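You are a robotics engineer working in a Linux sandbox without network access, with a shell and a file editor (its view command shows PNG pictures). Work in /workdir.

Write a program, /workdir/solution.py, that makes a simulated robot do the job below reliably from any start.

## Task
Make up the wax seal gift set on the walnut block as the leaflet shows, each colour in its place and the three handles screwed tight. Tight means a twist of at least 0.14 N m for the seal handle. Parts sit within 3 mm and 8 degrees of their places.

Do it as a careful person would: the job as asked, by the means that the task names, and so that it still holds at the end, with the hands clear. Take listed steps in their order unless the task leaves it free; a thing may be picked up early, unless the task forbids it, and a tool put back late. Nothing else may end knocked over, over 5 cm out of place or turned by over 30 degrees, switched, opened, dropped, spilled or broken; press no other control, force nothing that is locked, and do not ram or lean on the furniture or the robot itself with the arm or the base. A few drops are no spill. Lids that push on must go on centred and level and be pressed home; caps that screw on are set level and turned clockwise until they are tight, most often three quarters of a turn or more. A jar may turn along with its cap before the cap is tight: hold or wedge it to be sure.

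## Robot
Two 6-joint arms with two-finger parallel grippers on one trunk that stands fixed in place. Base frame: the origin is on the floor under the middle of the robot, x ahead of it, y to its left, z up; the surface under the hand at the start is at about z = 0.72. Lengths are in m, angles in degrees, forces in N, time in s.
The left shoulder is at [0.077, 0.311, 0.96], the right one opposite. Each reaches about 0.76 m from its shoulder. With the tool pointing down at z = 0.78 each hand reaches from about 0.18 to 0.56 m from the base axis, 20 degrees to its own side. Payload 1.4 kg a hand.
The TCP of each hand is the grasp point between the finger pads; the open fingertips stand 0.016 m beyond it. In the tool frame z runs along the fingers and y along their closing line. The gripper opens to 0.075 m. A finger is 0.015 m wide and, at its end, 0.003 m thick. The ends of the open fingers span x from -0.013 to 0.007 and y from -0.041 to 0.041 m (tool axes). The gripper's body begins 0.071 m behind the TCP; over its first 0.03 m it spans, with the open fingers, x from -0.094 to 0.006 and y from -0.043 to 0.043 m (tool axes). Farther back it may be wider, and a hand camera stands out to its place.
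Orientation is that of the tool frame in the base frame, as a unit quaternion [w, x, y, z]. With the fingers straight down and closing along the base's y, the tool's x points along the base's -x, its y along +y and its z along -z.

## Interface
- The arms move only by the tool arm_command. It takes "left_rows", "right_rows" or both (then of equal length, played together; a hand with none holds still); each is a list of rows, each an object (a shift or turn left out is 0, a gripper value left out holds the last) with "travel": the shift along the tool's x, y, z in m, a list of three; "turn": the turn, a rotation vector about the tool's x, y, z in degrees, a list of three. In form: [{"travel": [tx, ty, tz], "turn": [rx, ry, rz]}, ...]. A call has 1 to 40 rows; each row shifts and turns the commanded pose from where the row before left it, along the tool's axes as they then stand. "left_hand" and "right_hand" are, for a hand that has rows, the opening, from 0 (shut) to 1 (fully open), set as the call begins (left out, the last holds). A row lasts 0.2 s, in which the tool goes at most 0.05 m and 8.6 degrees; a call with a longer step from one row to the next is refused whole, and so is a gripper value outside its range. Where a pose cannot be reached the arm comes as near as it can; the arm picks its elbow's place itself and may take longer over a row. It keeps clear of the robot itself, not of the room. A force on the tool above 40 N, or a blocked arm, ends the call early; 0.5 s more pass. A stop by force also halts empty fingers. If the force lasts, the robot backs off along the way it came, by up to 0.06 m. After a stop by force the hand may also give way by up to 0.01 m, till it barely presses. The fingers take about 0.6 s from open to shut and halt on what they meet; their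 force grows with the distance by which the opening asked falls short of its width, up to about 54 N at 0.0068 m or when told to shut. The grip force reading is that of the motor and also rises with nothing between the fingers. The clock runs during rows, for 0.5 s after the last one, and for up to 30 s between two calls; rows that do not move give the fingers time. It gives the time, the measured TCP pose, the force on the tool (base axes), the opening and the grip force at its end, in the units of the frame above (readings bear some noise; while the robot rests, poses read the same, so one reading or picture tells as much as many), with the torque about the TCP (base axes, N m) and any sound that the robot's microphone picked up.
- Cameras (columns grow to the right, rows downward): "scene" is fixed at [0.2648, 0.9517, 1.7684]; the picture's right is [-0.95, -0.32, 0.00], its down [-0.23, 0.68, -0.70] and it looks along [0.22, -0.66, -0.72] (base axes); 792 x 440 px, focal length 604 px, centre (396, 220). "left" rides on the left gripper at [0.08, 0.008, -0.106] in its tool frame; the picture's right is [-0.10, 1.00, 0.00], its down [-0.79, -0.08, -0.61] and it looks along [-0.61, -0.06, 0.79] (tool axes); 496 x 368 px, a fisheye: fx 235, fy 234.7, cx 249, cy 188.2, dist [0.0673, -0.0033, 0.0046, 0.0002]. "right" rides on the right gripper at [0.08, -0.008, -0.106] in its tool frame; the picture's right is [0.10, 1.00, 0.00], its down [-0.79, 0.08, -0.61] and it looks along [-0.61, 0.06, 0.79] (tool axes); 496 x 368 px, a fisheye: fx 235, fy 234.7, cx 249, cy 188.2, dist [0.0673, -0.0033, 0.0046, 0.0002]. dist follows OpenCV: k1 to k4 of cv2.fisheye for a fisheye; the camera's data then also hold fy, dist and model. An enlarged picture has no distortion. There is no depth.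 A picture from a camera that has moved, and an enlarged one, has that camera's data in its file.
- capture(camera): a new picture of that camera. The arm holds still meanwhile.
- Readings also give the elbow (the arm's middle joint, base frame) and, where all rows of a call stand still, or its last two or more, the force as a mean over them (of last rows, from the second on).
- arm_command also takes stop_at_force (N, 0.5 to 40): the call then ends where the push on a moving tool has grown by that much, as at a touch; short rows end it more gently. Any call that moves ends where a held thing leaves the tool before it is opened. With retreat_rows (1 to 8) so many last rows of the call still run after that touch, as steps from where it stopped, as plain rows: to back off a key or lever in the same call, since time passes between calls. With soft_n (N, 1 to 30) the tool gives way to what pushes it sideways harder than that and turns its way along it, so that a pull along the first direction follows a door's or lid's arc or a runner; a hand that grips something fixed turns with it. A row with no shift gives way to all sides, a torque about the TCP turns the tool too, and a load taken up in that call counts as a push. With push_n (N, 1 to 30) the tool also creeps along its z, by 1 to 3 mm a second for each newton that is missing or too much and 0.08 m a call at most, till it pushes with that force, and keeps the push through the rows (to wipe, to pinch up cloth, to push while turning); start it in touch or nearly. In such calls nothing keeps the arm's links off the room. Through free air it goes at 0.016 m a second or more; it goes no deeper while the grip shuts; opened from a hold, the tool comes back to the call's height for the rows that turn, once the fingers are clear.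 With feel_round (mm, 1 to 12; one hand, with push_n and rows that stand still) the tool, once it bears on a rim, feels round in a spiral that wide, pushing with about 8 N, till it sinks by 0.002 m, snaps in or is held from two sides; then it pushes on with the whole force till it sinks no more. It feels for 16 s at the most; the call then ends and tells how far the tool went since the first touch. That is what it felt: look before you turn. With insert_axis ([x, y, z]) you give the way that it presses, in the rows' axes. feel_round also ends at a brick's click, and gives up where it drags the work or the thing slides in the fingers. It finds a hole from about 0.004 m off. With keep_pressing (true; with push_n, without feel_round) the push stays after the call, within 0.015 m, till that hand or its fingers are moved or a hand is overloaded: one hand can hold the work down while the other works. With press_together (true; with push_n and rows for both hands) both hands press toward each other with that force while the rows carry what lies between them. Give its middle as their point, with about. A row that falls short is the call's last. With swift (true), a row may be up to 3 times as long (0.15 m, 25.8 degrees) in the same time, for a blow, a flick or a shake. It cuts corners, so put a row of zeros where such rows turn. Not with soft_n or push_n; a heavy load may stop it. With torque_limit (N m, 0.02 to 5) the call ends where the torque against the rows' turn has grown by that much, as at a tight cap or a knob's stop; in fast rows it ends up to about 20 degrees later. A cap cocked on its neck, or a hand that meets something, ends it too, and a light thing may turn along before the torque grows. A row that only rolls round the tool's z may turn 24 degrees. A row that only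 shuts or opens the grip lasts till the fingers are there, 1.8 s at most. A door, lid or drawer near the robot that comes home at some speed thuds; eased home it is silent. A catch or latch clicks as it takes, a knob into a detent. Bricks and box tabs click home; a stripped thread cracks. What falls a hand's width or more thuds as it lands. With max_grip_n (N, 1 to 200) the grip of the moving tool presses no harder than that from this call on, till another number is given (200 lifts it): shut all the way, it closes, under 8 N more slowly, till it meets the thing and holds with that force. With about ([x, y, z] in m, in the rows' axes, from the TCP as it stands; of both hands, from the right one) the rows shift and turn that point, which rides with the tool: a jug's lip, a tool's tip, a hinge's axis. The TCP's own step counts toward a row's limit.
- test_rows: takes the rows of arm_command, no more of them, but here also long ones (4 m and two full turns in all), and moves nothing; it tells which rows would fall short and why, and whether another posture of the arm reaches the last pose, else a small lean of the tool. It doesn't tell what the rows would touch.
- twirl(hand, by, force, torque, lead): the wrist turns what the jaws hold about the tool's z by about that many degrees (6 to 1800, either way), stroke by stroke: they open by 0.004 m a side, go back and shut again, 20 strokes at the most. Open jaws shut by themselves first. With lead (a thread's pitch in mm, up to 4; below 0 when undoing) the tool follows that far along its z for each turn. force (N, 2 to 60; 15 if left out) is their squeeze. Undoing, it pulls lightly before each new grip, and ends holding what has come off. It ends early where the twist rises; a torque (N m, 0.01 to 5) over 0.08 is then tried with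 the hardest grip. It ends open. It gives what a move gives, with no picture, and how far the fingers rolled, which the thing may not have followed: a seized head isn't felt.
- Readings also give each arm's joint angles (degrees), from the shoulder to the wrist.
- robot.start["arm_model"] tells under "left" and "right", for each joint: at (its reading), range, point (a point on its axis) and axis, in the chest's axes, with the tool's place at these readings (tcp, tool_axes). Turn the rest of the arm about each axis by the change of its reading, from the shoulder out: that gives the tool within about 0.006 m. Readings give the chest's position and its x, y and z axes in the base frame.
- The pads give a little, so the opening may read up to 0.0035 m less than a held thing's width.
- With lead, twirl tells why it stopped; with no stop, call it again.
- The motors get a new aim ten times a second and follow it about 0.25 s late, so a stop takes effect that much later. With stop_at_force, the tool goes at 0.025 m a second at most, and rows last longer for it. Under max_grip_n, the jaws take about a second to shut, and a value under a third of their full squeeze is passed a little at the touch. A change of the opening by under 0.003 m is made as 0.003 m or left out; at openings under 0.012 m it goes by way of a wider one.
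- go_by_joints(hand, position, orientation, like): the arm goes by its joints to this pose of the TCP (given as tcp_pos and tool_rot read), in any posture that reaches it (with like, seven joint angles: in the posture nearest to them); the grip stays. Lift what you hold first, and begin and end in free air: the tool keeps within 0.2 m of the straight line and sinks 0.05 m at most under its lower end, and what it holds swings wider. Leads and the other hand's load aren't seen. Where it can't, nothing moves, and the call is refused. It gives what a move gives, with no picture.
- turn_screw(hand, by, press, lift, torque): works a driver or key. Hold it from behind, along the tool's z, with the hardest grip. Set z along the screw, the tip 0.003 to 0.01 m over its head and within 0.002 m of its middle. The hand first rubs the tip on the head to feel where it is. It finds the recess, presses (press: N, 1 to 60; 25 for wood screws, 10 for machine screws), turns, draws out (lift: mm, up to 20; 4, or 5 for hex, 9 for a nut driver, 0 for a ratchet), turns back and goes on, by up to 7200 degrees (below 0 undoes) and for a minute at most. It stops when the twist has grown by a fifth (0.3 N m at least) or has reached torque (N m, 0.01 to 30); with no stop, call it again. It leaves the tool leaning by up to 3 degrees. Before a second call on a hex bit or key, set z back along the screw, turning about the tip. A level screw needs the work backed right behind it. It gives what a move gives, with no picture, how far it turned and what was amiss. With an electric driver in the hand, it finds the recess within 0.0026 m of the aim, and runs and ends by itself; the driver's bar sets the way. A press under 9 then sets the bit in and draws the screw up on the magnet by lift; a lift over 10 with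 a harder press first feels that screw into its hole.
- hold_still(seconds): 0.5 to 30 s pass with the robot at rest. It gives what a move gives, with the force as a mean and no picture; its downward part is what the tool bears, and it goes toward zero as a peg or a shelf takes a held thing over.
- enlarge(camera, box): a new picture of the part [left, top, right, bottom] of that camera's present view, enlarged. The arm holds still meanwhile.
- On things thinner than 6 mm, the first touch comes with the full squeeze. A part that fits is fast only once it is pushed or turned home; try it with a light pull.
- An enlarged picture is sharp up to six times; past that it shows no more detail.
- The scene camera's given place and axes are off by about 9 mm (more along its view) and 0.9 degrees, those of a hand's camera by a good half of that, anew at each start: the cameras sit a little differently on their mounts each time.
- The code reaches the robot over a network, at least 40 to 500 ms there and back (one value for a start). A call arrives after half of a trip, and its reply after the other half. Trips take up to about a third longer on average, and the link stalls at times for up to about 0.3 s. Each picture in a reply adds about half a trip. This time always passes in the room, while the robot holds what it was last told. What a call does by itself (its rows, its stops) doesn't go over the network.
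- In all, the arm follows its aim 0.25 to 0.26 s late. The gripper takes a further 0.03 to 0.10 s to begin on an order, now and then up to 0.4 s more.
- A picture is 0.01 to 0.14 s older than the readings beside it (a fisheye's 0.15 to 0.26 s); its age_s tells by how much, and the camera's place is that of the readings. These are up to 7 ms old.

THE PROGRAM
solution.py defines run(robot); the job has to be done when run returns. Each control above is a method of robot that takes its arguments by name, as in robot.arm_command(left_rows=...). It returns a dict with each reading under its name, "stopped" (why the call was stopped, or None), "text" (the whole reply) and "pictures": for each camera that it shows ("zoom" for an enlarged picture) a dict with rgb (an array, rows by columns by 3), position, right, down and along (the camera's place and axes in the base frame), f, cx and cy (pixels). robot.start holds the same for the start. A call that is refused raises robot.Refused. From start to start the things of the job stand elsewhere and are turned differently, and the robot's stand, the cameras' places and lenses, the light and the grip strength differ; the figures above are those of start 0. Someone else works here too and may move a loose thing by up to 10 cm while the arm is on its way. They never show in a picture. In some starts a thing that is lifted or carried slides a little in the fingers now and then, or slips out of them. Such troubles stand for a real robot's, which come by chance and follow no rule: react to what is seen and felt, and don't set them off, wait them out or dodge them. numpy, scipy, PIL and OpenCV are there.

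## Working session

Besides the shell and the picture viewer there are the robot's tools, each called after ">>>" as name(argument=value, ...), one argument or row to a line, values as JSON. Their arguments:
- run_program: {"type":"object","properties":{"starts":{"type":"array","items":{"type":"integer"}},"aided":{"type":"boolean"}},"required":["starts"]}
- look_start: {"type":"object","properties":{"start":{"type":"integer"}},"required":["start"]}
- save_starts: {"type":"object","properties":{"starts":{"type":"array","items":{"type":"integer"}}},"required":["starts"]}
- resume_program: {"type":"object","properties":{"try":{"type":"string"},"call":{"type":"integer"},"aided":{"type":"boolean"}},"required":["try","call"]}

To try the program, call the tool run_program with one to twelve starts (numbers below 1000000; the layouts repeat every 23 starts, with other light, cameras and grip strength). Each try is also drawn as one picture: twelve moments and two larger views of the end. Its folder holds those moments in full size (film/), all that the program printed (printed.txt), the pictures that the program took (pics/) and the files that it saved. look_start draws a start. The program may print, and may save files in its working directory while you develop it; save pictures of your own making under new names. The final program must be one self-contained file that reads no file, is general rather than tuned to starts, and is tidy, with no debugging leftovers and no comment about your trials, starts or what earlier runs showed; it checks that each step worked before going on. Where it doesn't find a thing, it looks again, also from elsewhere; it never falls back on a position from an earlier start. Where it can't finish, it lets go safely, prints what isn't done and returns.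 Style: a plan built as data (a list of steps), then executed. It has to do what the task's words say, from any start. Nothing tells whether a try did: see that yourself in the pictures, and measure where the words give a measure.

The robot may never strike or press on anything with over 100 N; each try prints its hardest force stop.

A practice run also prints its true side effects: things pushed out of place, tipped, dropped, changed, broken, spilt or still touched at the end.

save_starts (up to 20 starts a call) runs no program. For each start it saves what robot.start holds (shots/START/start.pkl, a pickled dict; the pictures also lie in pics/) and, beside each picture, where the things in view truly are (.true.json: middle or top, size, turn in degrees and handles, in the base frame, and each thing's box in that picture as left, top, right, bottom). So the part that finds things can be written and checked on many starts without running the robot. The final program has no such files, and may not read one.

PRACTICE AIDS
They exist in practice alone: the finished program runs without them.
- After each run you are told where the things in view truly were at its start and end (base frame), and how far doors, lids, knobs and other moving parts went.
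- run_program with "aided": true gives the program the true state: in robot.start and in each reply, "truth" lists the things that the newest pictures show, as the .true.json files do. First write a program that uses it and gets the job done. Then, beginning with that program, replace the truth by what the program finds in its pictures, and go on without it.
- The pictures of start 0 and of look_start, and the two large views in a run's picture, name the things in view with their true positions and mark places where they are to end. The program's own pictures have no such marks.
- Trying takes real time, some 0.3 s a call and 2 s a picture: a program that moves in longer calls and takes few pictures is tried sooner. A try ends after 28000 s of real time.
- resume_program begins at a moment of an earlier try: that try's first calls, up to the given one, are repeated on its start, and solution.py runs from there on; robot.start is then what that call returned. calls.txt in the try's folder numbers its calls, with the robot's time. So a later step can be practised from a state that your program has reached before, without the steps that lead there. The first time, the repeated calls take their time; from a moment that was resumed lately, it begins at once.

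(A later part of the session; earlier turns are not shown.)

```bash
cd /workdir/dev; cat geo.py hand.py
```

```text
from collections import namedtuple
from contextlib import suppress
from dataclasses import dataclass
from functools import cache, cached_property
from itertools import product

import cv2
import numpy as np
from scipy.interpolate import interp1d
from scipy.spatial import ConvexHull
from scipy.spatial.transform import Rotation

# ---------------------------------------------------------------- geometry

MM = 0.001
X, Y, Z = np.eye(3)


def unit(v):
    v = np.asarray(v, float)
    return v / np.maximum(np.linalg.norm(v, axis=-1, keepdims=True), 1e-12)


def length(v):
    return np.linalg.norm(v, axis=-1)


def shift(p):
    T = np.eye(4)
    T[:3, 3] = p
    return T


def frame(R, p=(0, 0, 0)):
    T = shift(p)
    T[:3, :3] = R
    return T


def turn(vector, about=(0, 0, 0)):
    """Rotation by a vector in degrees about a point."""
    R = cv2.Rodrigues(np.radians(np.asarray(vector, float)))[0]
    return frame(R, about - R @ about)


def turn_of(T):
    return Rotation.from_matrix(T[:3, :3]).as_rotvec(degrees=True)


def inv(T):
    return np.linalg.inv(T)


def apply(T, points):
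    return np.asarray(points) @ T[:3, :3].T + T[:3, 3]


def angle(a, b):
    return np.degrees(np.arccos(np.clip(unit(a) @ unit(b), -1, 1)))


def swing(a, b):
    """Rotation vector of the shortest turn from direction a to direction b."""
    return unit(np.cross(a, b) + 1e-9 * X) * angle(a, b)


def offset(A, B):
    """What takes pose A to pose B: a rotation vector and a shift, in the axes that both are given in."""
    return turn_of(B @ inv(A)), B[:3, 3] - A[:3, 3]


def nudged(T, rotation, travel):
    """Poses turned about their own origins and shifted."""
    moved = turn(rotation) @ T
    moved[..., :3, 3] = T[..., :3, 3] + travel
    return moved


def alike(T, other, mm, degrees):
    """Which poses are near another one."""
    trace = (T[..., :3, :3] * other[:3, :3]).sum((-1, -2))
    return (length(T[..., :3, 3] - other[:3, 3]) < mm * MM) & (trace > 1 + 2 * np.cos(np.radians(degrees)))


def polygon(sides, inner, phase=0.0):
    a = np.radians(phase + (np.arange(sides) + 0.5) * 360 / sides)
    return inner / np.cos(np.pi / sides) * np.stack([np.cos(a), np.sin(a)], 1)


def rectangle(x, y):
    return np.array([[x, y], [-x, y], [-x, -y], [x, -y]]) / 2


def ring(outline, z):
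    return np.c_[outline, np.full(len(outline), z)]


def spread(A, B, gap):
    """Points about a gap apart on the segments A-B, and the segment of each."""
    count = np.maximum(1, np.round(length(B - A) / gap)).astype(int)
    index = np.repeat(np.arange(len(A)), count)
    part = (np.arange(count.sum()) - np.repeat(np.cumsum(count) - count, count) + 0.5) / count[index]
    return A[index] + (B - A)[index] * part[:, None], index


class Solid:
    """A convex body, whose square edges may be rounded."""

    def __init__(self, corners, rounding=0.0):
        hull, self.rounding = ConvexHull(corners), rounding
        self.corners = hull.points[hull.vertices]
        self.planes = hull.equations[np.unique(hull.equations.round(5) + 0.0, axis=0, return_index=True)[1]]
        face = np.repeat(np.arange(len(hull.simplices)), 3)
        k = np.tile(np.arange(3), len(hull.simplices))
        other = hull.neighbors[face, k]
        bend = (hull.equations[face, :3] * hull.equations[other, :3]).sum(1)
        keep = (face < other) & (bend < 0.9999)
        self.ends = [hull.points[hull.simplices[face, (k + i) % 3]][keep] for i in (1, 2)]
        self.sides = hull.equations[face[keep]], hull.equations[other[keep]]
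        self.sharp = bend[keep] < 0.6
        self.middle = self.corners.mean(0)
        self.radius = length(self.corners - self.middle).max()

    def distance(self, points):
        return (points @ self.planes[:, :3].T + self.planes[:, 3]).max(-1)

    def entry(self, eye, points):
        """How far from the eye to each point the line of sight enters the body (inf where it misses)."""
        start = self.planes @ np.r_[eye, 1]
        slope = (points - eye) @ self.planes[:, :3].T + 1e-12
        t = -start / slope
        enter, leave = np.where(slope < 0, t, 0).max(1), np.where(slope > 0, t, np.inf).min(1)
        return np.where(enter < leave, enter, np.inf)

    def edges(self, eye, gap):
        """Points on the edges that face the eye, their directions, and which of them lie on the outline."""
        first, second = (side @ np.r_[eye, 1] > 0 for side in self.sides)
        keep = (first != second) | (first & self.sharp)
        A, B = (end[keep] for end in self.ends)
        points, i = spread(A, B, gap * np.clip(length(B - A) / (30 * MM), 1, 3))
        along = unit(B - A)[i]
        along *= np.sign((np.cross(points - eye, along) * (self.middle - points)).sum(1))[:, None]
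        inward, outline = unit(np.cross(points - eye, along)), (first != second)[keep][i]
        cut = sum(abs((side[keep][i, :3] * inward).sum(1)) for side in self.sides) - 1
        return points + inward * (self.rounding * outline * cut)[:, None], along, outline


def prism(outline, low, high, rounding=0.0):
    return Solid(np.r_[ring(outline, low), ring(outline, high)] * MM, rounding * MM)


def lathe(*profile, sides=28):
    return Solid(np.concatenate([ring(polygon(sides, r), z) for z, r in profile]) * MM)


def box(low, high):
    return Solid(np.array(np.meshgrid(*zip(low, high))).reshape(3, -1).T * MM)


class Shape:
    """A rigid thing made of convex bodies."""

    def __init__(self, *solids):
        self.solids = solids
        self.corners = np.concatenate([s.corners for s in solids])
        self.middle = np.r_[self.corners[:, :2].mean(0), (self.corners[:, 2].min() + self.corners[:, 2].max()) / 2]
        self.radius = length(self.corners - self.middle).max()

    @cached_property
    def surface(self):
        """Points a few millimetres apart all over the thing."""
        points = [self.corners]
        for solid in self.solids:
            steps = [np.linspace(a, b, int((b - a) / (3.5 * MM)) + 2) for a, b in zip(solid.corners.min(0), solid.corners.max(0))]
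            grid = np.array(list(product(*steps)))
            depth = grid @ solid.planes[:, :3].T + solid.planes[:, 3]
            onto = grid - solid.planes[depth.argmax(1), :3] * depth.max(1, keepdims=True)
            points.append(onto[(abs(depth.max(1)) < 2 * MM) & (solid.distance(onto) < 0.2 * MM)])
        return np.concatenate(points)

    def distance(self, points):
        return np.min([s.distance(points) for s in self.solids], 0)

    def entry(self, eye, points):
        return np.min([s.entry(eye, points) for s in self.solids], 0)

    def edges(self, eye, gap):
        """Visible edge points; along an outline the thing lies to the right in the picture."""
        found = []
        for solid in self.solids:
            points, along, outline = solid.edges(eye, gap)
            beside = points - 0.2 * MM * unit(np.cross(points - eye, along))
            entry = np.min([np.full(len(points), np.inf)]
                           + [s.entry(eye, beside) for s in self.solids if s is not solid], 0)
            keep = (entry > 1.005) & (np.isinf(entry) | (entry > 1.02) | ~outline)
            found.append((points[keep], along[keep], (outline & np.isinf(entry))[keep]))
        return [np.concatenate(x) for x in zip(*found)]


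# ---------------------------------------------------------------- the robot

SIDE = {"left": 1.0, "right": -1.0}
JOINT_RANGE = np.array([[-140, 140], [-88, 118], [16, 175], [-88, 88], [-88, 88], [-118, 118]], float)
UPPER_ARM, FOREARM, ELBOW_KINK = 0.264, 0.2523, 13.77
WRIST = np.array([-0.044, 0, -0.1663])
PADS = np.array([-2, 0, 7]) * MM
FULL_OPENING, PAD_GIVE = 0.075, 0.033 * MM


def finger_solids(side):
    """A finger whose pad lies at y = 0, from sections (z, x from, x to, y from, y to)."""
    sections = [(16, -4.3, 5, 0, 2), (14, -6.8, 6.5, 0, 2.7), (-12, -29, 6.5, 0, 7.5), (-53, -80, 6.5, 3.8, 25)]
    corners = [[(x, side * y, z) for x in (a, b) for y in (c, d)] for z, a, b, c, d in sections]
    return [Solid(np.concatenate(part) * MM) for part in (corners[:3], corners[2:])]


FINGERS = {side: Shape(*finger_solids(side)) for side in (-1, 1)}
PALM = Shape(box((-90, -43, -101), (8, 43, -62)))
BODY = Shape(*PALM.solids, box((55, -28, -135), (106, 28, -92)), prism(polygon(8, 30) - (44, 0), -240, -101))


def tool_pose(p, heading=0.0, lean=0.0):
    """Fingers down, turned to a heading and leaning out along it, with the camera behind."""
    return shift(p) @ turn(Z * heading) @ turn(Y * (180 - lean))


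def hub(name):
    return np.array([0.06, 0.3 * SIDE[name], 0.96])


def joint_angles(name, T):
    x, z = T[..., :3, 0], T[..., :3, 2]
    wrist = T[..., :3, 3] + T[..., :3, :3] @ WRIST - hub(name)
    outward = unit(wrist * [1, 1, 0])
    pitch = np.arctan2((z * outward).sum(-1), z[..., 2]) % (2 * np.pi)
    out = (wrist * outward).sum(-1) - 0.02 - 0.074 * np.sin(pitch)
    up = wrist[..., 2] - 0.074 * np.cos(pitch)
    upper, fore = UPPER_ARM, FOREARM
    cosine = (out ** 2 + up ** 2 - upper ** 2 - fore ** 2) / (2 * upper * fore)
    bend = np.arccos(np.clip(cosine, -1, 1))
    shoulder = np.arctan2(out, up) - np.arctan2(fore * np.sin(bend), upper + fore * np.cos(bend))
    elbow = bend + np.radians(ELBOW_KINK)
    level = np.cos(pitch)[..., None] * outward - np.sin(pitch)[..., None] * Z
    return np.degrees(np.stack([
        np.arctan2(wrist[..., 1], wrist[..., 0]), shoulder, elbow - np.maximum(cosine - 1, 0), pitch - shoulder - elbow,
        np.arcsin(np.clip((z * np.cross(Z, outward)).sum(-1), -1, 1)),
        np.arctan2((np.cross(level, x) * z).sum(-1), (level * x).sum(-1))], -1))


def pose_at(name, angles):
    base, shoulder, elbow, wrist, side, roll = angles
    arm = shift(hub(name)) @ turn(Z * base) @ shift(0.02 * X) @ turn(Y * shoulder)
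    arm = arm @ shift(UPPER_ARM * Z) @ turn(Y * (elbow - ELBOW_KINK)) @ shift(FOREARM * Z) @ turn(Y * (wrist + ELBOW_KINK))
    return arm @ shift(0.074 * Z) @ turn(-X * side) @ turn(Z * roll) @ shift(-WRIST)


def bent(name, T, by):
    """Where a tool pose goes when the joints turn on by some degrees."""
    angles = joint_angles(name, T)
    return pose_at(name, angles + by) @ inv(pose_at(name, angles)) @ T


def blend(A, B, part):
    rotation, travel = offset(A, B)
    return nudged(A, rotation * part, travel * part)


def between(A, B, step=0.04, degrees=7.5):
    rotation, travel = offset(A, B)
    count = int(max(1, np.ceil(length(travel) / step), np.ceil(length(rotation) / degrees)))
    return [blend(A, B, (i + 1) / count) for i in range(count)]


def paced(name, chain, pace):
    """The rows, call by call, that go along a chain of poses with a gentle start and end.

    No joint turns faster than the pace, and the elbow the slower the straighter it is."""
    angles = joint_angles(name, np.array(chain))
    angles[:, 2] = 100 * np.log(np.maximum(angles[:, 2] - ELBOW_KINK, 8))
    turns = abs(np.diff(angles, axis=0)).max(1).clip(0, 60)
    clock, ramp = np.r_[0, np.cumsum(np.maximum(1, turns / pace))], int(min(turns.max(), pace) / 2.5)
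    calls = int(np.ceil(clock[-1] / (40 - ramp)))
    ticks = np.arange(int(np.ceil(clock[-1] / calls)) + ramp) + 1
    progress = np.r_[0, np.cumsum(np.tile(np.minimum(ticks, ticks[::-1]).clip(0, ramp + 1), calls))]
    places = np.interp(progress / progress[-1] * clock[-1], clock, range(len(chain)))
    poses = np.array([blend(chain[int(at)], chain[int(np.ceil(at))], at % 1) for at in places])
    rows = [{"travel": S[:3, 3].tolist(), "turn": turn_of(S).tolist()} for S in inv(poses[:-1]) @ poses[1:]]
    return [rows[i:i + len(ticks)] for i in range(0, len(rows), len(ticks))]


class Setback(Exception):
    """A step has not worked."""


Load = namedtuple("Load", "part hold width")


class Hand:
    """One arm with its camera.

    Its poses are true ones in the block's frame. They follow from the readings by where the robot stands (base),
    what the joints' readings lack (bias) and what the last picture showed beyond that (error)."""

    def __init__(self, robot, name):
        self.robot, self.name, self.reply = robot, name, robot.start
        self.lens = robot.start["pictures"][name]
        self.base, self.bias, self.error = np.eye(4), np.zeros(6), np.zeros((2, 3))
        self.doubt, self.anchors = np.diag([30.0, 30, 30, 5, 3, 3, 3, 3, 3]) ** 2, []
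        self.aim, self.load, self.parked = self.reading, None, False
        axes = np.array([self.lens[k] for k in ("right", "down", "along")]).T
        self.mount = inv(self.reading) @ frame(Rotation.from_matrix(axes).as_matrix(), self.lens["position"])

    def read(self, what):
        return self.reply[f"{self.name}_{what}"]

    @property
    def reading(self):
        return frame(Rotation.from_quat(np.roll(self.read("tool_rot"), -1)).as_matrix(), self.read("tcp_pos"))

    @property
    def pose(self):
        return nudged(self.reckoned(), *self.error)

    @property
    def width(self):
        return self.read("width")

    @property
    def holding(self):
        return self.load is not None and self.width > 3 * MM

    def reckoned(self, more=0):
        return self.base @ bent(self.name, self.reading, self.bias + more)

    def as_read(self, T):
        return bent(self.name, inv(self.base) @ nudged(T, *-self.error), -self.bias)

    def correct(self, tool, anchor):
        """Takes a pose for the true one. An anchor in a new posture also improves base and bias, by a Kalman step."""
        def gap(T):
            rotation, travel = offset(self.reckoned(), T)
            return np.r_[travel / MM, rotation]

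        angles, at_ease = joint_angles(self.name, self.reading), length(offset(self.reading, self.aim)[1]) < 4 * MM
        if anchor and at_ease and all(abs(angles - other).max() > 8 for other in self.anchors):
            H = np.c_[np.eye(6)[:, :3], np.transpose([gap(self.reckoned(more)) for more in np.eye(6)])]
            gain = self.doubt @ H.T @ inv(H @ self.doubt @ H.T + np.diag([1.5] * 3 + [0.45] * 3) ** 2)
            step = gain @ gap(tool)
            self.base, self.bias = shift(step[:3] * MM) @ self.base, self.bias + step[3:]
            self.doubt = self.doubt - gain @ H @ self.doubt
            self.anchors.append(angles)
        self.error = np.array(offset(self.reckoned(), tool))

    def angles(self, T):
        return joint_angles(self.name, inv(self.base) @ T) - self.bias

    def room(self, T):
        """Degrees left to the nearest joint's end or to the robot's body, or mm to the full reach; below zero it is out of reach."""
        angles = self.angles(T)
        inward, bend = -SIDE[self.name] * angles[..., 0], angles[..., 2] - ELBOW_KINK
        body = np.minimum(70 - inward, 170 - angles[..., 2] - np.maximum(inward, 12))
        joints = np.minimum(angles - JOINT_RANGE[:, 0], JOINT_RANGE[:, 1] - angles).min(-1)
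        return np.min([joints, body, 0.0157 * bend * abs(bend) + 2], 0)

    def gripper(self):
        return [(FINGERS[s], self.pose @ shift(s * Y * self.width / 2)) for s in (-1, 1)] + [(PALM, self.pose)]

    def carried(self):
        return [(self.load.part.form.shape, self.pose @ inv(self.load.hold))] if self.load else []

    def command(self, rows, opening=None, **options):
        if opening is not None:
            options[f"{self.name}_hand"] = float(np.clip(opening / FULL_OPENING, 0, 1))
        self.parked, self.reply = False, self.robot.arm_command(**{f"{self.name}_rows": rows}, **options)
        if self.reply["stopped"]:
            self.aim = self.reading
        if self.load and abs(self.width - self.load.width) > 5 * MM:
            self.load = self.load._replace(width=self.width)
            raise Setback(f"the {self.load.part.name} has slipped")
        if self.reply["stopped"] and "stop_at_force" not in options:
            raise Setback(f"the {self.name} arm was stopped: {self.reply['stopped']}")

    def settle(self):
        for _ in range(5):
            before = self.reading
            self.command([{}])
            if alike(self.reading, before, 0.4, 0.25):
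                return

    def follow(self, poses, pace=10, pressing=False, **options):
        """Leads the tool through poses. In free air, a part of what it then lags behind its aim is made up for."""
        chain = [self.aim]
        for T in poses if len(poses) else [self.pose]:
            chain += between(chain[-1], self.as_read(T), 0.047, 8.2)
        calls, self.aim = paced(self.name, chain, pace), chain[-1]
        for rows in calls:
            self.command(rows, **options)
            if self.reply["stopped"]:
                break
        self.settle()
        if not pressing:
            rotation, travel = offset(self.reading, self.aim)
            self.aim = nudged(self.reading, (0.7 * rotation).clip(-0.6, 0.6), (0.7 * travel).clip(-2 * MM, 2 * MM))

    def move(self, T, step=0.02, **options):
        self.follow(between(self.pose, T, step), **options)

    def shut(self, force):
        self.command([{}] * 3, 0, max_grip_n=force)

    def open(self, opening):
        self.load = None
        self.command([{}] * 3, opening)

    def arc(self, *vias):
        """Poses from here through some others with the joints turning evenly, within their ranges."""
        angles, path = self.angles(np.array([self.pose, *vias])), []
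        angles[1:-1] = angles[1:-1].clip(JOINT_RANGE[:, 0] + 5, JOINT_RANGE[:, 1] - 5)
        for first, last in zip(angles, angles[1:]):
            count, excess = 1, 1
            while excess >= 1 and abs(last - first).max() > 0.1:
                count = int(np.ceil(count * excess * 1.01))
                poses = [self.base @ pose_at(self.name, q + self.bias) for q in np.linspace(first, last, count)]
                excess = max(max(length(r) / 8, length(p) / 0.045) for r, p in map(offset, poses, poses[1:]))
                path += poses[1:] * int(excess < 1)
        return path

    def vantages(self, point, distance, aside=0):
        """Poses that show a point above the fingertips, with costs that favour near and steep views."""
        x, y, _ = point - apply(self.base, hub(self.name))
        found = []
        for factor, above, lean in product((1, 1.2, 1.45, 1.75), (21, 31), range(-10, 50, 5)):
            T = tool_pose([0, 0, 0], np.degrees(np.arctan2(y, x)) + aside, lean)
            sight = T @ self.mount @ turn(X * above) @ shift(Z * distance * factor)
            T = shift(point - sight[:3, 3]) @ T
            if self.room(T) > 20:
                found.append((factor / abs(sight[2, 2]) ** 1.5 + 0.03 * above, T))
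        return sorted(found, key=lambda f: f[0])

    def look(self, point, radius):
        """An enlarged picture of what lies round a point."""
        local = apply(inv(self.pose @ self.mount), point)
        off_axis = min(np.arctan2(length(local[:2]), local[2]), 1.0)
        bent = off_axis * np.polyval(np.r_[self.lens["dist"][::-1], 1], off_axis ** 2)
        pixel = unit(local[:2]) * bent * self.lens["f"] + [self.lens["cx"], self.lens["cy"]]
        half = np.clip(np.arctan2(radius, length(local)) * self.lens["f"], 40, 110)
        middle = np.clip(pixel, half, np.array(self.lens["rgb"].shape[1::-1]) - half)
        return self.enlarge(np.r_[middle - half, middle + half])

    def enlarge(self, window):
        picture = self.robot.enlarge(camera=self.name, box=[int(v) for v in window])["pictures"]["zoom"]
        return View(picture, self.pose @ self.mount)

    def calibrate(self):
        """Finds how the camera sits on its mount from where the open fingertips show."""
        view, tool = self.enlarge([149, 130, 349, 330]), self.pose
        dark = np.clip((np.percentile(view.tone[..., 0], 85) - 0.35 - view.tone[..., 0]) / 0.4, 0, 1)
        fingers = Shape(*[Solid(s.corners + side * Y * self.width / 2) for side in FINGERS for s in FINGERS[side].solids])
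        roots = [(Shape(box((-90, -80, -101), (8, 80, -35))), tool)]
        T, score = max((fit(view, fingers, tool @ shift(np.array([x, y, 0]) * MM), 0.2, 6, roots, dark, 14, tool, np.zeros(3))
                        for x, y in product(range(-10, 11, 5), repeat=2)), key=lambda f: f[1])
        if score > 0.35:
            self.mount = inv(T @ shift(0.9 * MM * Z)) @ view.pose
        return score > 0.35
```

```bash
cd /workdir/dev; cat things.py plan.py job.py
```

```text
# ---------------------------------------------------------------- the kit
# Sizes are in mm. Places are given in the block's frame: from the middle of its top, x from the lettering to
# the far edge, z up.

TABLE, POCKET_DEPTH = -28 * MM, 6.8 * MM
POCKETS = {
    "slot 1": ((0, 105), lambda e: rectangle(91.7 + 2 * e, 14.2 + 2 * e)),
    "slot 2": ((0, 75), lambda e: rectangle(91.7 + 2 * e, 14.2 + 2 * e)),
    "slot 3": ((0, 45), lambda e: rectangle(91.7 + 2 * e, 14.2 + 2 * e)),
    "slot 4": ((0, 15), lambda e: rectangle(91.7 + 2 * e, 14.2 + 2 * e)),
    "round pocket": ((-36, -98), lambda e: polygon(16, 19.8 + e)),
    "triangular pocket": ((-32, -40), lambda e: polygon(3, 10.5 + e, 180)),
    "hexagonal pocket": ((36, -100), lambda e: polygon(6, 14 + e)),
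    "square pocket": ((36, -40), lambda e: polygon(4, 12.5 + e)),
}
BOARD, PEG_STRIP = box((-120, -370, -28), (120, 370, -19)), box((20, -355, -19), (70, -175, -13))
FRAME, BLOCK = box((-88, -143, -19), (88, 143, -10)), box((-75, -130, -10), (75, 130, 0))
PEGS = [prism(polygon(8, 3) + (45, y), -13, -4) for y in (-200, -265, -330)]


class Fixture(Shape):
    """The block in its frame on the board. Of the pockets, the rims show and a part of the pale floors."""

    def __init__(self):
        super().__init__(BOARD, PEG_STRIP, FRAME, BLOCK, *PEGS)
        self.feet = [ring(rectangle(151.5, 261.5), -10.3) * MM, ring(rectangle(176, 286), -19) * MM]
        self.rings = [[ring(outline(e) + middle, z) * MM for e, z in ((0, -6.6), (0, -1), (0.75, 0))]
                      for middle, outline in POCKETS.values()]

    def edges(self, eye, gap):
        def sides(loop):
            return unit(np.roll(loop, -1, 0) - loop)

        def depth_inside(points, loop):
            seen = eye + (points - eye) * (loop[0, 2] - eye[2]) / (points[:, 2:] - eye[2])
            return ((seen[:, None] - loop) * np.cross(Z, sides(loop))).sum(-1).min(1)

        points, along, _ = super().edges(eye, gap)
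        found = [(points, along, np.zeros(len(points), bool))]
        for loop in self.feet:
            points, i = spread(loop, np.roll(loop, -1, 0), 3 * gap)
            keep = RAISED.entry(eye, points) > 0.99
            found.append((points[keep], sides(loop)[i][keep], np.zeros(keep.sum(), bool)))
        for loops in self.rings:
            for loop in loops:
                points, i = spread(loop, np.roll(loop, -1, 0), gap)
                inside = [depth_inside(points, other) for other in loops if other is not loop]
                pale = np.min(inside, 0) > 0
                keep = pale | ((loop is loops[2]) & (inside[0] < -3 * MM))
                found.append((points[keep], -sides(loop)[i][keep], pale[keep]))
        return [np.concatenate(x) for x in zip(*found)]


class Relief:
    """The heights of what is on the table, on a grid of millimetres."""
    HALF = np.array([420, 640])

    def __init__(self, things=(), heights=None):
        self.heights = np.full(2 * self.HALF, TABLE, np.float32) if heights is None else heights.copy()
        for shape, T in things:
            for solid in shape.solids:
                corners = self.cells(apply(T, solid.corners))
                i, j = np.mgrid[tuple(slice(c.min(), c.max() + 1) for c in corners)]
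                planes = solid.planes @ inv(T)
                side = (np.dstack([i, j]) - self.HALF) * MM @ planes[:, :2].T + planes[:, 3]
                level = -side / np.where(abs(planes[:, 2]) < 1e-6, 1e-6, planes[:, 2])
                top, bottom = level[..., planes[:, 2] > -1e-6].min(-1), level[..., planes[:, 2] <= -1e-6].max(-1)
                self.heights[i, j] = np.maximum(self.heights[i, j], np.where(top > bottom, top, TABLE))

    def cells(self, points):
        return tuple(np.clip(np.rint(points[..., k] / MM).astype(int) + n, 0, 2 * n - 1) for k, n in enumerate(self.HALF))

    def pocketed(self):
        heights = self.heights.copy()
        for middle, outline in POCKETS.values():
            cv2.fillConvexPoly(heights, np.int32(np.rint(outline(0) + middle + self.HALF))[:, ::-1], -POCKET_DEPTH)
        return Relief(heights=heights)

    def widened(self, mm):
        return Relief(heights=(cv2.dilate if mm > 0 else cv2.erode)(self.heights, np.ones((2 * abs(mm) + 1,) * 2)))

    def gap(self, points):
        return points[..., 2] - self.heights[self.cells(points)]

    def landings(self, points, direction, ahead):
        """The distances ahead at which points that go in a direction touch down."""
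        down = self.gap(points + ahead[:, None, None] * direction).min(1) <= 0
        return ahead[1:][down[1:] & ~down[:-1]]


FIXTURE, RAISED, HERE = Fixture(), Shape(BOARD, FRAME, BLOCK), np.eye(4)
FLOORS = Shape(*[prism(outline(-1) + middle, -4, -3) for middle, outline in POCKETS.values()])
GROUND = Relief([(FIXTURE, HERE)])
SURFACE = GROUND.pocketed()
FOOTING = SURFACE.widened(-2)


def tilted(tilt, bearings):
    return [(turn(Z * bearing) @ turn(Y * tilt))[:3, 2] for bearing in bearings]


def spins(count, axis=Z, about=(0, 0, 0)):
    return np.array([turn(axis * 360 * i / count, about) for i in range(count)])


# Where a part may be pinched. The place is a frame on the part with the pads closing along y and the tool coming
# down z, leaning by one of the angles. The fingertips go this deep below it; None puts the pads' middle on it.
# A part that yields rolls into line with pads that meet it askew.
Pinch = namedtuple("Pinch", "place width gap angles depth yields cost")


class Form:
    """A kind of part. rests and leanings are its directions that point up when it lies level or against something,
    turns are those that leave it as it was, slides those that leave most of its edges in line, and from its tips
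    it falls back by itself when it is let go."""
    tips, slides, stable, play = [], [], 1, 2.5 * MM

    def lean(self, T):
        return min(angle(T[2, :3], up) for up in self.rests)

    def usual(self, T):
        return np.interp(T[2, :3] @ self.rests[0], [-0.9, -0.1, 1], [0.55, 0.88, 1])

    def as_felt(self, hold, width):
        """The hold that agrees with the width between the fingers."""
        return hold

    def apart(self, A, B):
        """The angle between two poses."""
        traces = (A[:3, :3].T @ B[:3, :3] * self.turns[:, :3, :3]).sum((1, 2))
        return np.degrees(np.arccos(np.clip((traces.max() - 1) / 2, -1, 1)))


class Stick(Form):
    shape = skin = Shape(prism(rectangle(90, 13), 0, 15, rounding=1.4))
    rests, leanings, yaw_step, guesses = [Z, Y], [unit(Z + Y), unit(Z - Y)], 6, 4
    turns = (spins(2)[:, None] @ spins(2, X, shape.middle)).reshape(-1, 4, 4)
    tips, stable, squeeze = [30 * X, -30 * X], 2, 20
    slides = [shift(11 * MM * X), shift(-11 * MM * X)]
    pinches = [Pinch(shift([x * MM, 0, 7.5 * MM]) @ turn(X * roll) @ shift(Z * height / 2 * MM), width, 7,
                     range(-45, 61, 15), depth, True, abs(x) / 50 + (7 - depth) / 2)
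               for x in (-24, 0, 24) for roll, width, height, depth in
               ((0, 13, 15, 7), (0, 13, 15, 4.5), (90, 15, 13, 6), (90, 15, 13, 3.5))]

    def as_felt(self, hold, width):
        return hold if (abs(hold[1, 1]) > 0.7) == (width < 14 * MM) else turn(X * 90, self.shape.middle) @ hold


class TeaLight(Form):
    shape, skin = Shape(lathe((0, 18.55), (15.8, 18.55))), Shape(lathe((15.3, 18.55), (15.8, 18.55)))
    rests, leanings, yaw_step, guesses = [Z], tilted(22, [0]), 45, 5
    turns, squeeze = spins(36), 10
    pinches = [Pinch(shift(16 * MM * Z), 38, 8, range(-30, 51, 10), 8, False, 0)]


class Die(Form):
    yaw_step, guesses, squeeze, stable, tips = 12, 10, 40, 2, [30 * X, -30 * X, 30 * Y, -30 * Y]

    def __init__(self, sides, inner, phase=0):
        stud = lathe((16, 3.95), (23.5, 3.95), (25, 2.95), sides=20)
        self.shape = self.skin = Shape(prism(polygon(sides, inner, phase), 0, 16, rounding=0.3), stud)
        bearings = np.linspace(0, 360 / sides, 12 // sides, endpoint=False)
        self.rests = [Z] + tilted(90, [phase + 180])
        self.leanings = tilted(21, bearings) + tilted(42, bearings) + tilted(150, bearings[::2])
        self.turns = spins(sides)
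        by_stud = [Pinch(shift(25 * MM * Z) @ turn(Z * spin), 7.9, 4.5, range(-60, 101, 10), 8, False, 0)
                   for spin in range(0, 360 // sides, 15)]
        edge = turn(Z * (phase + 180)) @ shift(np.array([inner * (2 if sides == 3 else 1), 0, 8]) * MM) @ turn(Y * 90)
        by_faces = [Pinch(edge @ turn(Z * spin), 16, 6, range(-45, 46, 15), 13 if sides == 3 else 6.5, True, 1)
                    for spin in (90, -90)]
        by_sides = [Pinch(shift(8 * MM * Z) @ turn(X * flip) @ shift(8 * MM * Z) @ turn(Z * (phase + spin)),
                          inner * (3 if sides == 3 else 2), 6, range(-45, 61, 15), 10, False, 2)
                    for flip in (0, 180) for spin in (90, -90)]
        self.pinches = by_stud + by_faces + by_sides


class Handle(Form):
    shape = Shape(lathe((0, 7.9), (12, 7.9)), lathe((12, 7.9), (16.5, 9.4), (26, 6.9)),
                  lathe((26, 6.9), (50, 13.45), (66, 13.45), (70, 11.3), (75, 5.9)))
    skin = Shape(*shape.solids[1:])
    rests, leanings, yaw_step, guesses = tilted(83, [0]) + [Z], tilted(105, [0]), 10, 5
    turns, tips, squeeze, play = spins(60), [18 * Y, -18 * Y], 40, 4 * MM
    pinches = [Pinch(shift(58 * MM * Z), 27, 11, [*range(-150, -29, 15), *range(15, 151, 9)], None, False, 0)]
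    pinches += [Pinch(shift(55 * MM * Z) @ turn(Y * 90) @ turn(Z * spin), 27, 6, range(-45, 46, 9), depth, False, cost)
                for depth, cost in ((6, 3), (1, 4.5), (-2, 7)) for spin in (0, 180)]


Part = namedtuple("Part", "name colour form")
STICK, HANDLE = Stick(), Handle()
PARTS = {part.name: part for part in [
    Part("red stick", "red", STICK), Part("green stick", "green", STICK),
    Part("blue stick", "blue", STICK), Part("purple stick", "purple", STICK),
    Part("tea light", "white", TeaLight()),
    Part("pink handle", "pink", HANDLE), Part("teal handle", "teal", HANDLE), Part("yellow handle", "gold", HANDLE),
    Part("triangular die", "gold", Die(3, 10, 180)), Part("square die", "gold", Die(4, 12)),
    Part("hexagonal die", "gold", Die(6, 13.5)),
]}


# ---------------------------------------------------------------- planning

MARGINS = (0, 1, 3, 7, 14)
NARROW_GAP = 3 * MM
HOVER = 45 * MM
SET_DOWN, MAKESHIFT = 4.0, 3.0


def gripper_points():
    """Points on the gripper, their margins' grades, and how far each moves along y with the opening and the grip."""
    rows = []
    for shape, side in ((FINGERS[-1], -0.5), (FINGERS[1], 0.5), (BODY, 0)):
        grade = 1 + (shape.surface[:, 2] < 4 * MM) + (shape.surface[:, 2] < -25 * MM)
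        cells = np.round(shape.surface / np.array([0, 3.5, 7, 18])[grade, None] / MM)
        for i in np.unique(np.c_[cells, grade], axis=0, return_index=True)[1]:
            rows += [(*shape.surface[i], grade[i], side, 0)] + [(*shape.surface[i], 1, 0, side)] * int(grade[i] == 1)
    return np.array(rows)


GRIPPER = gripper_points()


class Obstacles:
    """The things on the table, each layer with a wider margin round them."""

    def __init__(self, things):
        self.relief = Relief(things, GROUND.heights)
        self.layers = np.array([self.relief.widened(mm).heights + mm * MM for mm in MARGINS])

    def touches(self, points, layer, allowed=0.0):
        return (points[..., 2] + allowed < self.layers[(layer, *self.relief.cells(points))]).any(-1)

    def crowding(self, T, opening, width):
        """A cost for tool poses: 0 with ample room, more as the gripper nears things, infinite where it meets them."""
        points = GRIPPER[:, :3] + Y * (np.outer(opening, GRIPPER[:, 4]) + np.outer(width, GRIPPER[:, 5]))[..., None]
        points = points @ T[:, :3, :3].transpose(0, 2, 1) + T[:, None, :3, 3]
        grade = GRIPPER[:, 3].astype(int)
        near_leaflet = (points[..., 0] - 0.4 * (points[..., 2] - TABLE) - 0.15).max(1).clip(0, 0.1)
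        yielding = np.outer((opening - width) * T[:, 2, 1], -GRIPPER[:, 4]).clip(0, 5 * MM)
        return np.where(self.touches(points, 0, 0.5 * MM + yielding), np.inf,
                        3 * self.touches(points, grade) + 0.7 * self.touches(points, grade + 1) + 10 * near_leaflet)

    def effort(self, hand, poses, opening, width):
        """A cost for tool poses that also counts how hard they are to reach."""
        T = poses.reshape(-1, 4, 4)
        opening, width = (np.broadcast_to(v, poses.shape[:-2]).ravel() for v in (opening, width))
        cost = np.full(len(T), np.inf)
        open_to = np.flatnonzero((T[:, 2, :3] @ BODY.corners.T).min(1) + T[:, 2, 3] > TABLE)
        room = np.minimum(hand.room(T[open_to]) - 8 * abs(T[open_to, 2, 1]), hand.room(hovering(T[open_to], HOVER)) + 3)
        open_to, room = open_to[room > 7], room[room > 7]
        cost[open_to] = np.interp(room, [7, 12, 20, 45], [4, 2, 0.6, 0])
        across = -SIDE[hand.name] * apply(inv(hand.base), T[:, :3, 3])[:, 1]
        cost += np.interp(across, [0.05, 0.15, 0.25], [0, 1, 30])
        cost += np.interp(abs(T[:, 2, 1]), [0, 0.25, 0.5, 0.7, 0.87, 0.95], [0, 0.1, 0.9, 2.9, 7, 20])
        for i in np.array_split(open_to, len(open_to) // 500 + 1):
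            cost[i] += self.crowding(T[i], opening[i], width[i])
        return cost.reshape(poses.shape[:-2])

    def risk(self, hand, path, opening):
        """A cost for leading the gripper and its load along a path."""
        points = GRIPPER[:, :3] + Y * (opening * GRIPPER[:, 4:5] + hand.width * GRIPPER[:, 5:6])
        if hand.load:
            points = np.r_[points, apply(inv(hand.load.hold), hand.load.part.form.shape.surface)]
        poses = np.array([hand.pose] + [T for A, B in zip([hand.pose] + path, path) for T in between(A, B, 0.01, 3)])
        points = points @ poses[:, :3, :3].transpose(0, 2, 1) + poses[:, None, :3, 3]
        return (10 * self.touches(points, 2) + self.touches(points, 4, -15 * MM)).sum() + 0.05 * len(poses)

    def risk_at(self, T, opening):
        return self.touches(apply(T, GRIPPER[:, :3] + Y * opening * GRIPPER[:, 4:].sum(1, keepdims=True)), 4, -15 * MM)

    def is_free(self, spot, radius):
        low, high = (self.relief.cells(spot + d) for d in (-radius, radius))
        return self.relief.heights[low[0]:high[0], low[1]:high[1]].max() < TABLE + MM


def hovering(T, height):
    """Tool poses drawn back upward, without moving toward either finger."""
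    closing, back = T[..., :3, 1], T.copy()
    back[..., :3, 3] += height * unit(Z - closing * closing[..., 2:])
    return back


@cache
def grips(form):
    """The tool's poses on a part: the ways to hold it, and the ways to take it that lead to them."""
    holds, takes, finger = [], [], FINGERS[1].surface
    for pinch in form.pinches:
        for lean in pinch.angles:
            local = tool_pose([0, 0, 0], 0, lean) @ shift(-PADS if pinch.depth is None else np.array([-0.5, 0, -12.5]) * MM)
            if pinch.depth is not None:
                x, _, z = apply(local, finger).T
                local = shift(-Z * (z[abs(x) < 13 * MM].min() + pinch.depth * MM)) @ local
            width, cost = pinch.width * MM, pinch.cost + (pinch.depth is not None) * ((lean - 15) / 75) ** 2
            ways = [(0, pinch.gap * MM, 0), (0, NARROW_GAP, 0.8)]
            ways += [(skew, NARROW_GAP + abs(skew) / 8 * MM, abs(skew) / 8) for skew in (-24, -12, 12, 24) if pinch.yields]
            for skew, gap, extra in ways:
                askew = turn(X * skew, -Z * (pinch.depth or 0) * MM / 2)
                takes.append((pinch.place @ askew @ local, width + 2 * gap, cost + extra, len(holds)))
            holds.append((pinch.place @ local, width, cost))
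    return [np.array(column) for column in zip(*holds)], [np.array(column) for column in zip(*takes)]


Take = namedtuple("Take", "hand grip hold opening width cost makeshift")


class Route:
    """How a part gets to its goal: straight, or by being set down on the table and taken anew."""

    def __init__(self, form, goal, hands, obstacles):
        self.form, self.goal, self.hands, self.obstacles = form, goal, hands, obstacles
        (self.holds, self.widths, self.hold_costs), self.takes = grips(form)

    def placing(self, hand, poses, holds, widths):
        """The cost of each hold on the part at each pose, for each of its turns."""
        tools = poses[..., None, None, :, :] @ self.form.turns[:, None] @ holds
        return self.obstacles.effort(hand, tools, widths + 2 * NARROW_GAP, widths)

    def arriving(self, hand, holds, widths, height=0):
        """The same at the goal, where it also counts whether the camera has a good view."""
        eyes = (self.goal @ self.form.turns[:, None] @ holds @ hand.mount)[..., :3, 3]
        steep = unit(eyes - self.goal[:3, 3])[..., 2]
        poor_view = np.interp(steep, [0.15, 0.4, 0.9, 1], [2.5, 0, 0, 1.5])
        return self.placing(hand, shift(height * Z) @ self.goal, holds, widths) + poor_view

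    @cached_property
    def stops(self):
        """Poses in which to let go over free spots of the table; the first of each row is where the part settles."""
        form, stops = self.form, []
        for y in (-0.28, -0.14, 0, 0.14, 0.28):
            spots = [apply(self.hands[0].base, [x, y + aside, 0]) for x in (0.36, 0.32, 0.28) for aside in (0, 0.04, -0.04)]
            spot = next((s for s in spots if self.obstacles.is_free(s, form.shape.radius + 0.025)), None)
            for up, yaw in product(form.rests[:form.stable] if spot is not None else [], range(0, 360, 20)):
                T = attitude(form, up, yaw, spot)
                if all(form.apart(T, row[0]) > 5 or length(T[:2, 3] - row[0][:2, 3]) > 0.1 for row in stops[-36:]):
                    row = [T @ turn(tip * (up is form.rests[0]), form.shape.middle) for tip in [0 * X] + form.tips]
                    stops.append([shift(Z * (TABLE + (3 if i else 0.5) * MM - apply(P, form.shape.corners)[:, 2].min())) @ P
                                  for i, P in enumerate(row)])
        return np.array(stops).reshape(-1, 1 + len(form.tips), 4, 4)

    def letting_go(self, hand, holds, widths):
        tipped = (np.arange(self.stops.shape[1]) > 0)[:, None, None]
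        return self.placing(hand, self.stops, holds, widths) + tipped + SET_DOWN

    @cached_property
    def direct(self):
        return {hand: np.where(self.hold_costs < MAKESHIFT, self.arriving(hand, self.holds, self.widths).min(0), np.inf)
                for hand in self.hands}

    @cached_property
    def onward(self):
        """The cost that remains from each hold, and from each stop."""
        letting = {hand: self.letting_go(hand, self.holds, self.widths).min(2) for hand in self.hands}
        from_hold = dict(self.direct)
        for _ in range(3):
            from_stop = np.min([(letting[hand][:, 0] - SET_DOWN + self.hold_costs + from_hold[hand]).min(1)
                                for hand in self.hands], 0)
            for hand in self.hands:
                by_stop = (letting[hand].min(1) + from_stop[:, None]).min(0, initial=np.inf)
                from_hold[hand] = np.minimum(self.direct[hand], by_stop)
        return from_hold, from_stop

    def take(self, T, surcharge):
        """The best way to take the part where it lies. surcharge adds to the cost of a hand's poses."""
        poses, openings, costs, hold = self.takes
        on_part = self.form.turns[:, None] @ poses
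        taking = {hand: self.obstacles.effort(hand, T @ on_part, openings, self.widths[hold]) + costs
                  + surcharge(hand, T @ on_part) for hand in self.hands}

        def best(remaining):
            hand = min(self.hands, key=lambda h: (taking[h] + remaining[h][hold]).min())
            total = taking[hand] + remaining[hand][hold]
            k, i = np.unravel_index(total.argmin(), total.shape)
            return Take(hand, on_part[k, i], self.form.turns[k] @ self.holds[hold[i]], openings[i], self.widths[hold[i]],
                        total[k, i], self.hold_costs[hold[i]] >= MAKESHIFT)

        take = best(self.direct)
        return take if take.cost < SET_DOWN + 1.5 else best(self.onward[0])

    def put(self, hand, hold, width, makeshift):
        """Where to bring the part as it is held: a pose or None, and whether that is the goal, which a makeshift hold rules out."""
        holds, widths = hold[None], np.array([width])
        at_goal = self.arriving(hand, holds, widths, 3 * MM)[:, 0] + (np.inf if makeshift else 0)
        best = at_goal.min(), self.goal @ self.form.turns[at_goal.argmin()], True
        if best[0] > SET_DOWN + 1 and len(self.stops):
            total = self.letting_go(hand, holds, widths)[..., 0] + self.onward[1].clip(0, 50)[:, None, None]
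            stop, tip, k = np.unravel_index(total.argmin(), total.shape)
            best = min(best, (total.min(), self.stops[stop, tip] @ self.form.turns[k], False), key=lambda b: b[0])
        return best[1] if best[0] < np.inf else None, best[2]


# ---------------------------------------------------------------- the job

Step = namedtuple("Step", "aim action arguments", defaults=[()])

STICKS = {"red stick": "slot 1", "green stick": "slot 2", "blue stick": "slot 3", "purple stick": "slot 4"}
LIGHT = {"tea light": "round pocket"}
DIES = {f"{shape} die": f"{shape} pocket" for shape in ("square", "hexagonal", "triangular")}
SEALS = {"teal handle": "square die", "pink handle": "hexagonal die", "yellow handle": "triangular die"}

PLAN = [
    Step("the block found", Bench.find_block),
    Step("the table looked over", Bench.survey),
    *[Step(f"the {name} in {slot}", Bench.lay, (name, slot)) for name, slot in STICKS.items()],
    Step("the sticks checked", Bench.check, (*STICKS,)),
    *[Step(f"the {name} in the {pocket}", Bench.lay, (name, pocket)) for name, pocket in {**LIGHT, **DIES}.items()],
    Step("the tea light and the dies checked", Bench.check, (*LIGHT, *DIES)),
    *[Step(f"the {name} tight on the {die}", Bench.screw_on, (name, die)) for name, die in SEALS.items()],
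    Step("the whole set checked", Bench.check, (*PARTS,)),
]
TRIES = 6


def attempt(bench, step):
    try:
        step.action(bench, *step.arguments)
        return True
    except Exception as trouble:
        print(f"Setback on the way to {step.aim}: {trouble}")
        with suppress(Exception):
            bench.recover()
        return False


def run(robot):
    """Always does the first step that is still open; a part that comes loose opens its steps again."""
    bench, done, tries = Bench(robot), set(), dict.fromkeys(PLAN, TRIES)
    while step := next((s for s in (PLAN if PLAN[0] in done else PLAN[:1]) if s not in done and tries[s]), None):
        tries[step] -= 1
        worked = attempt(bench, step)
        done = {s for s in done if bench.upset.isdisjoint(s.arguments)} | ({step} if worked else set())
        bench.upset.clear()
    for hand in bench.hands:
        with suppress(Setback, robot.Refused):
            if hand.anchors:
                bench.park(hand)
    for step in PLAN:
        if step not in done:
            print(f"Not done: {step.aim}")
```

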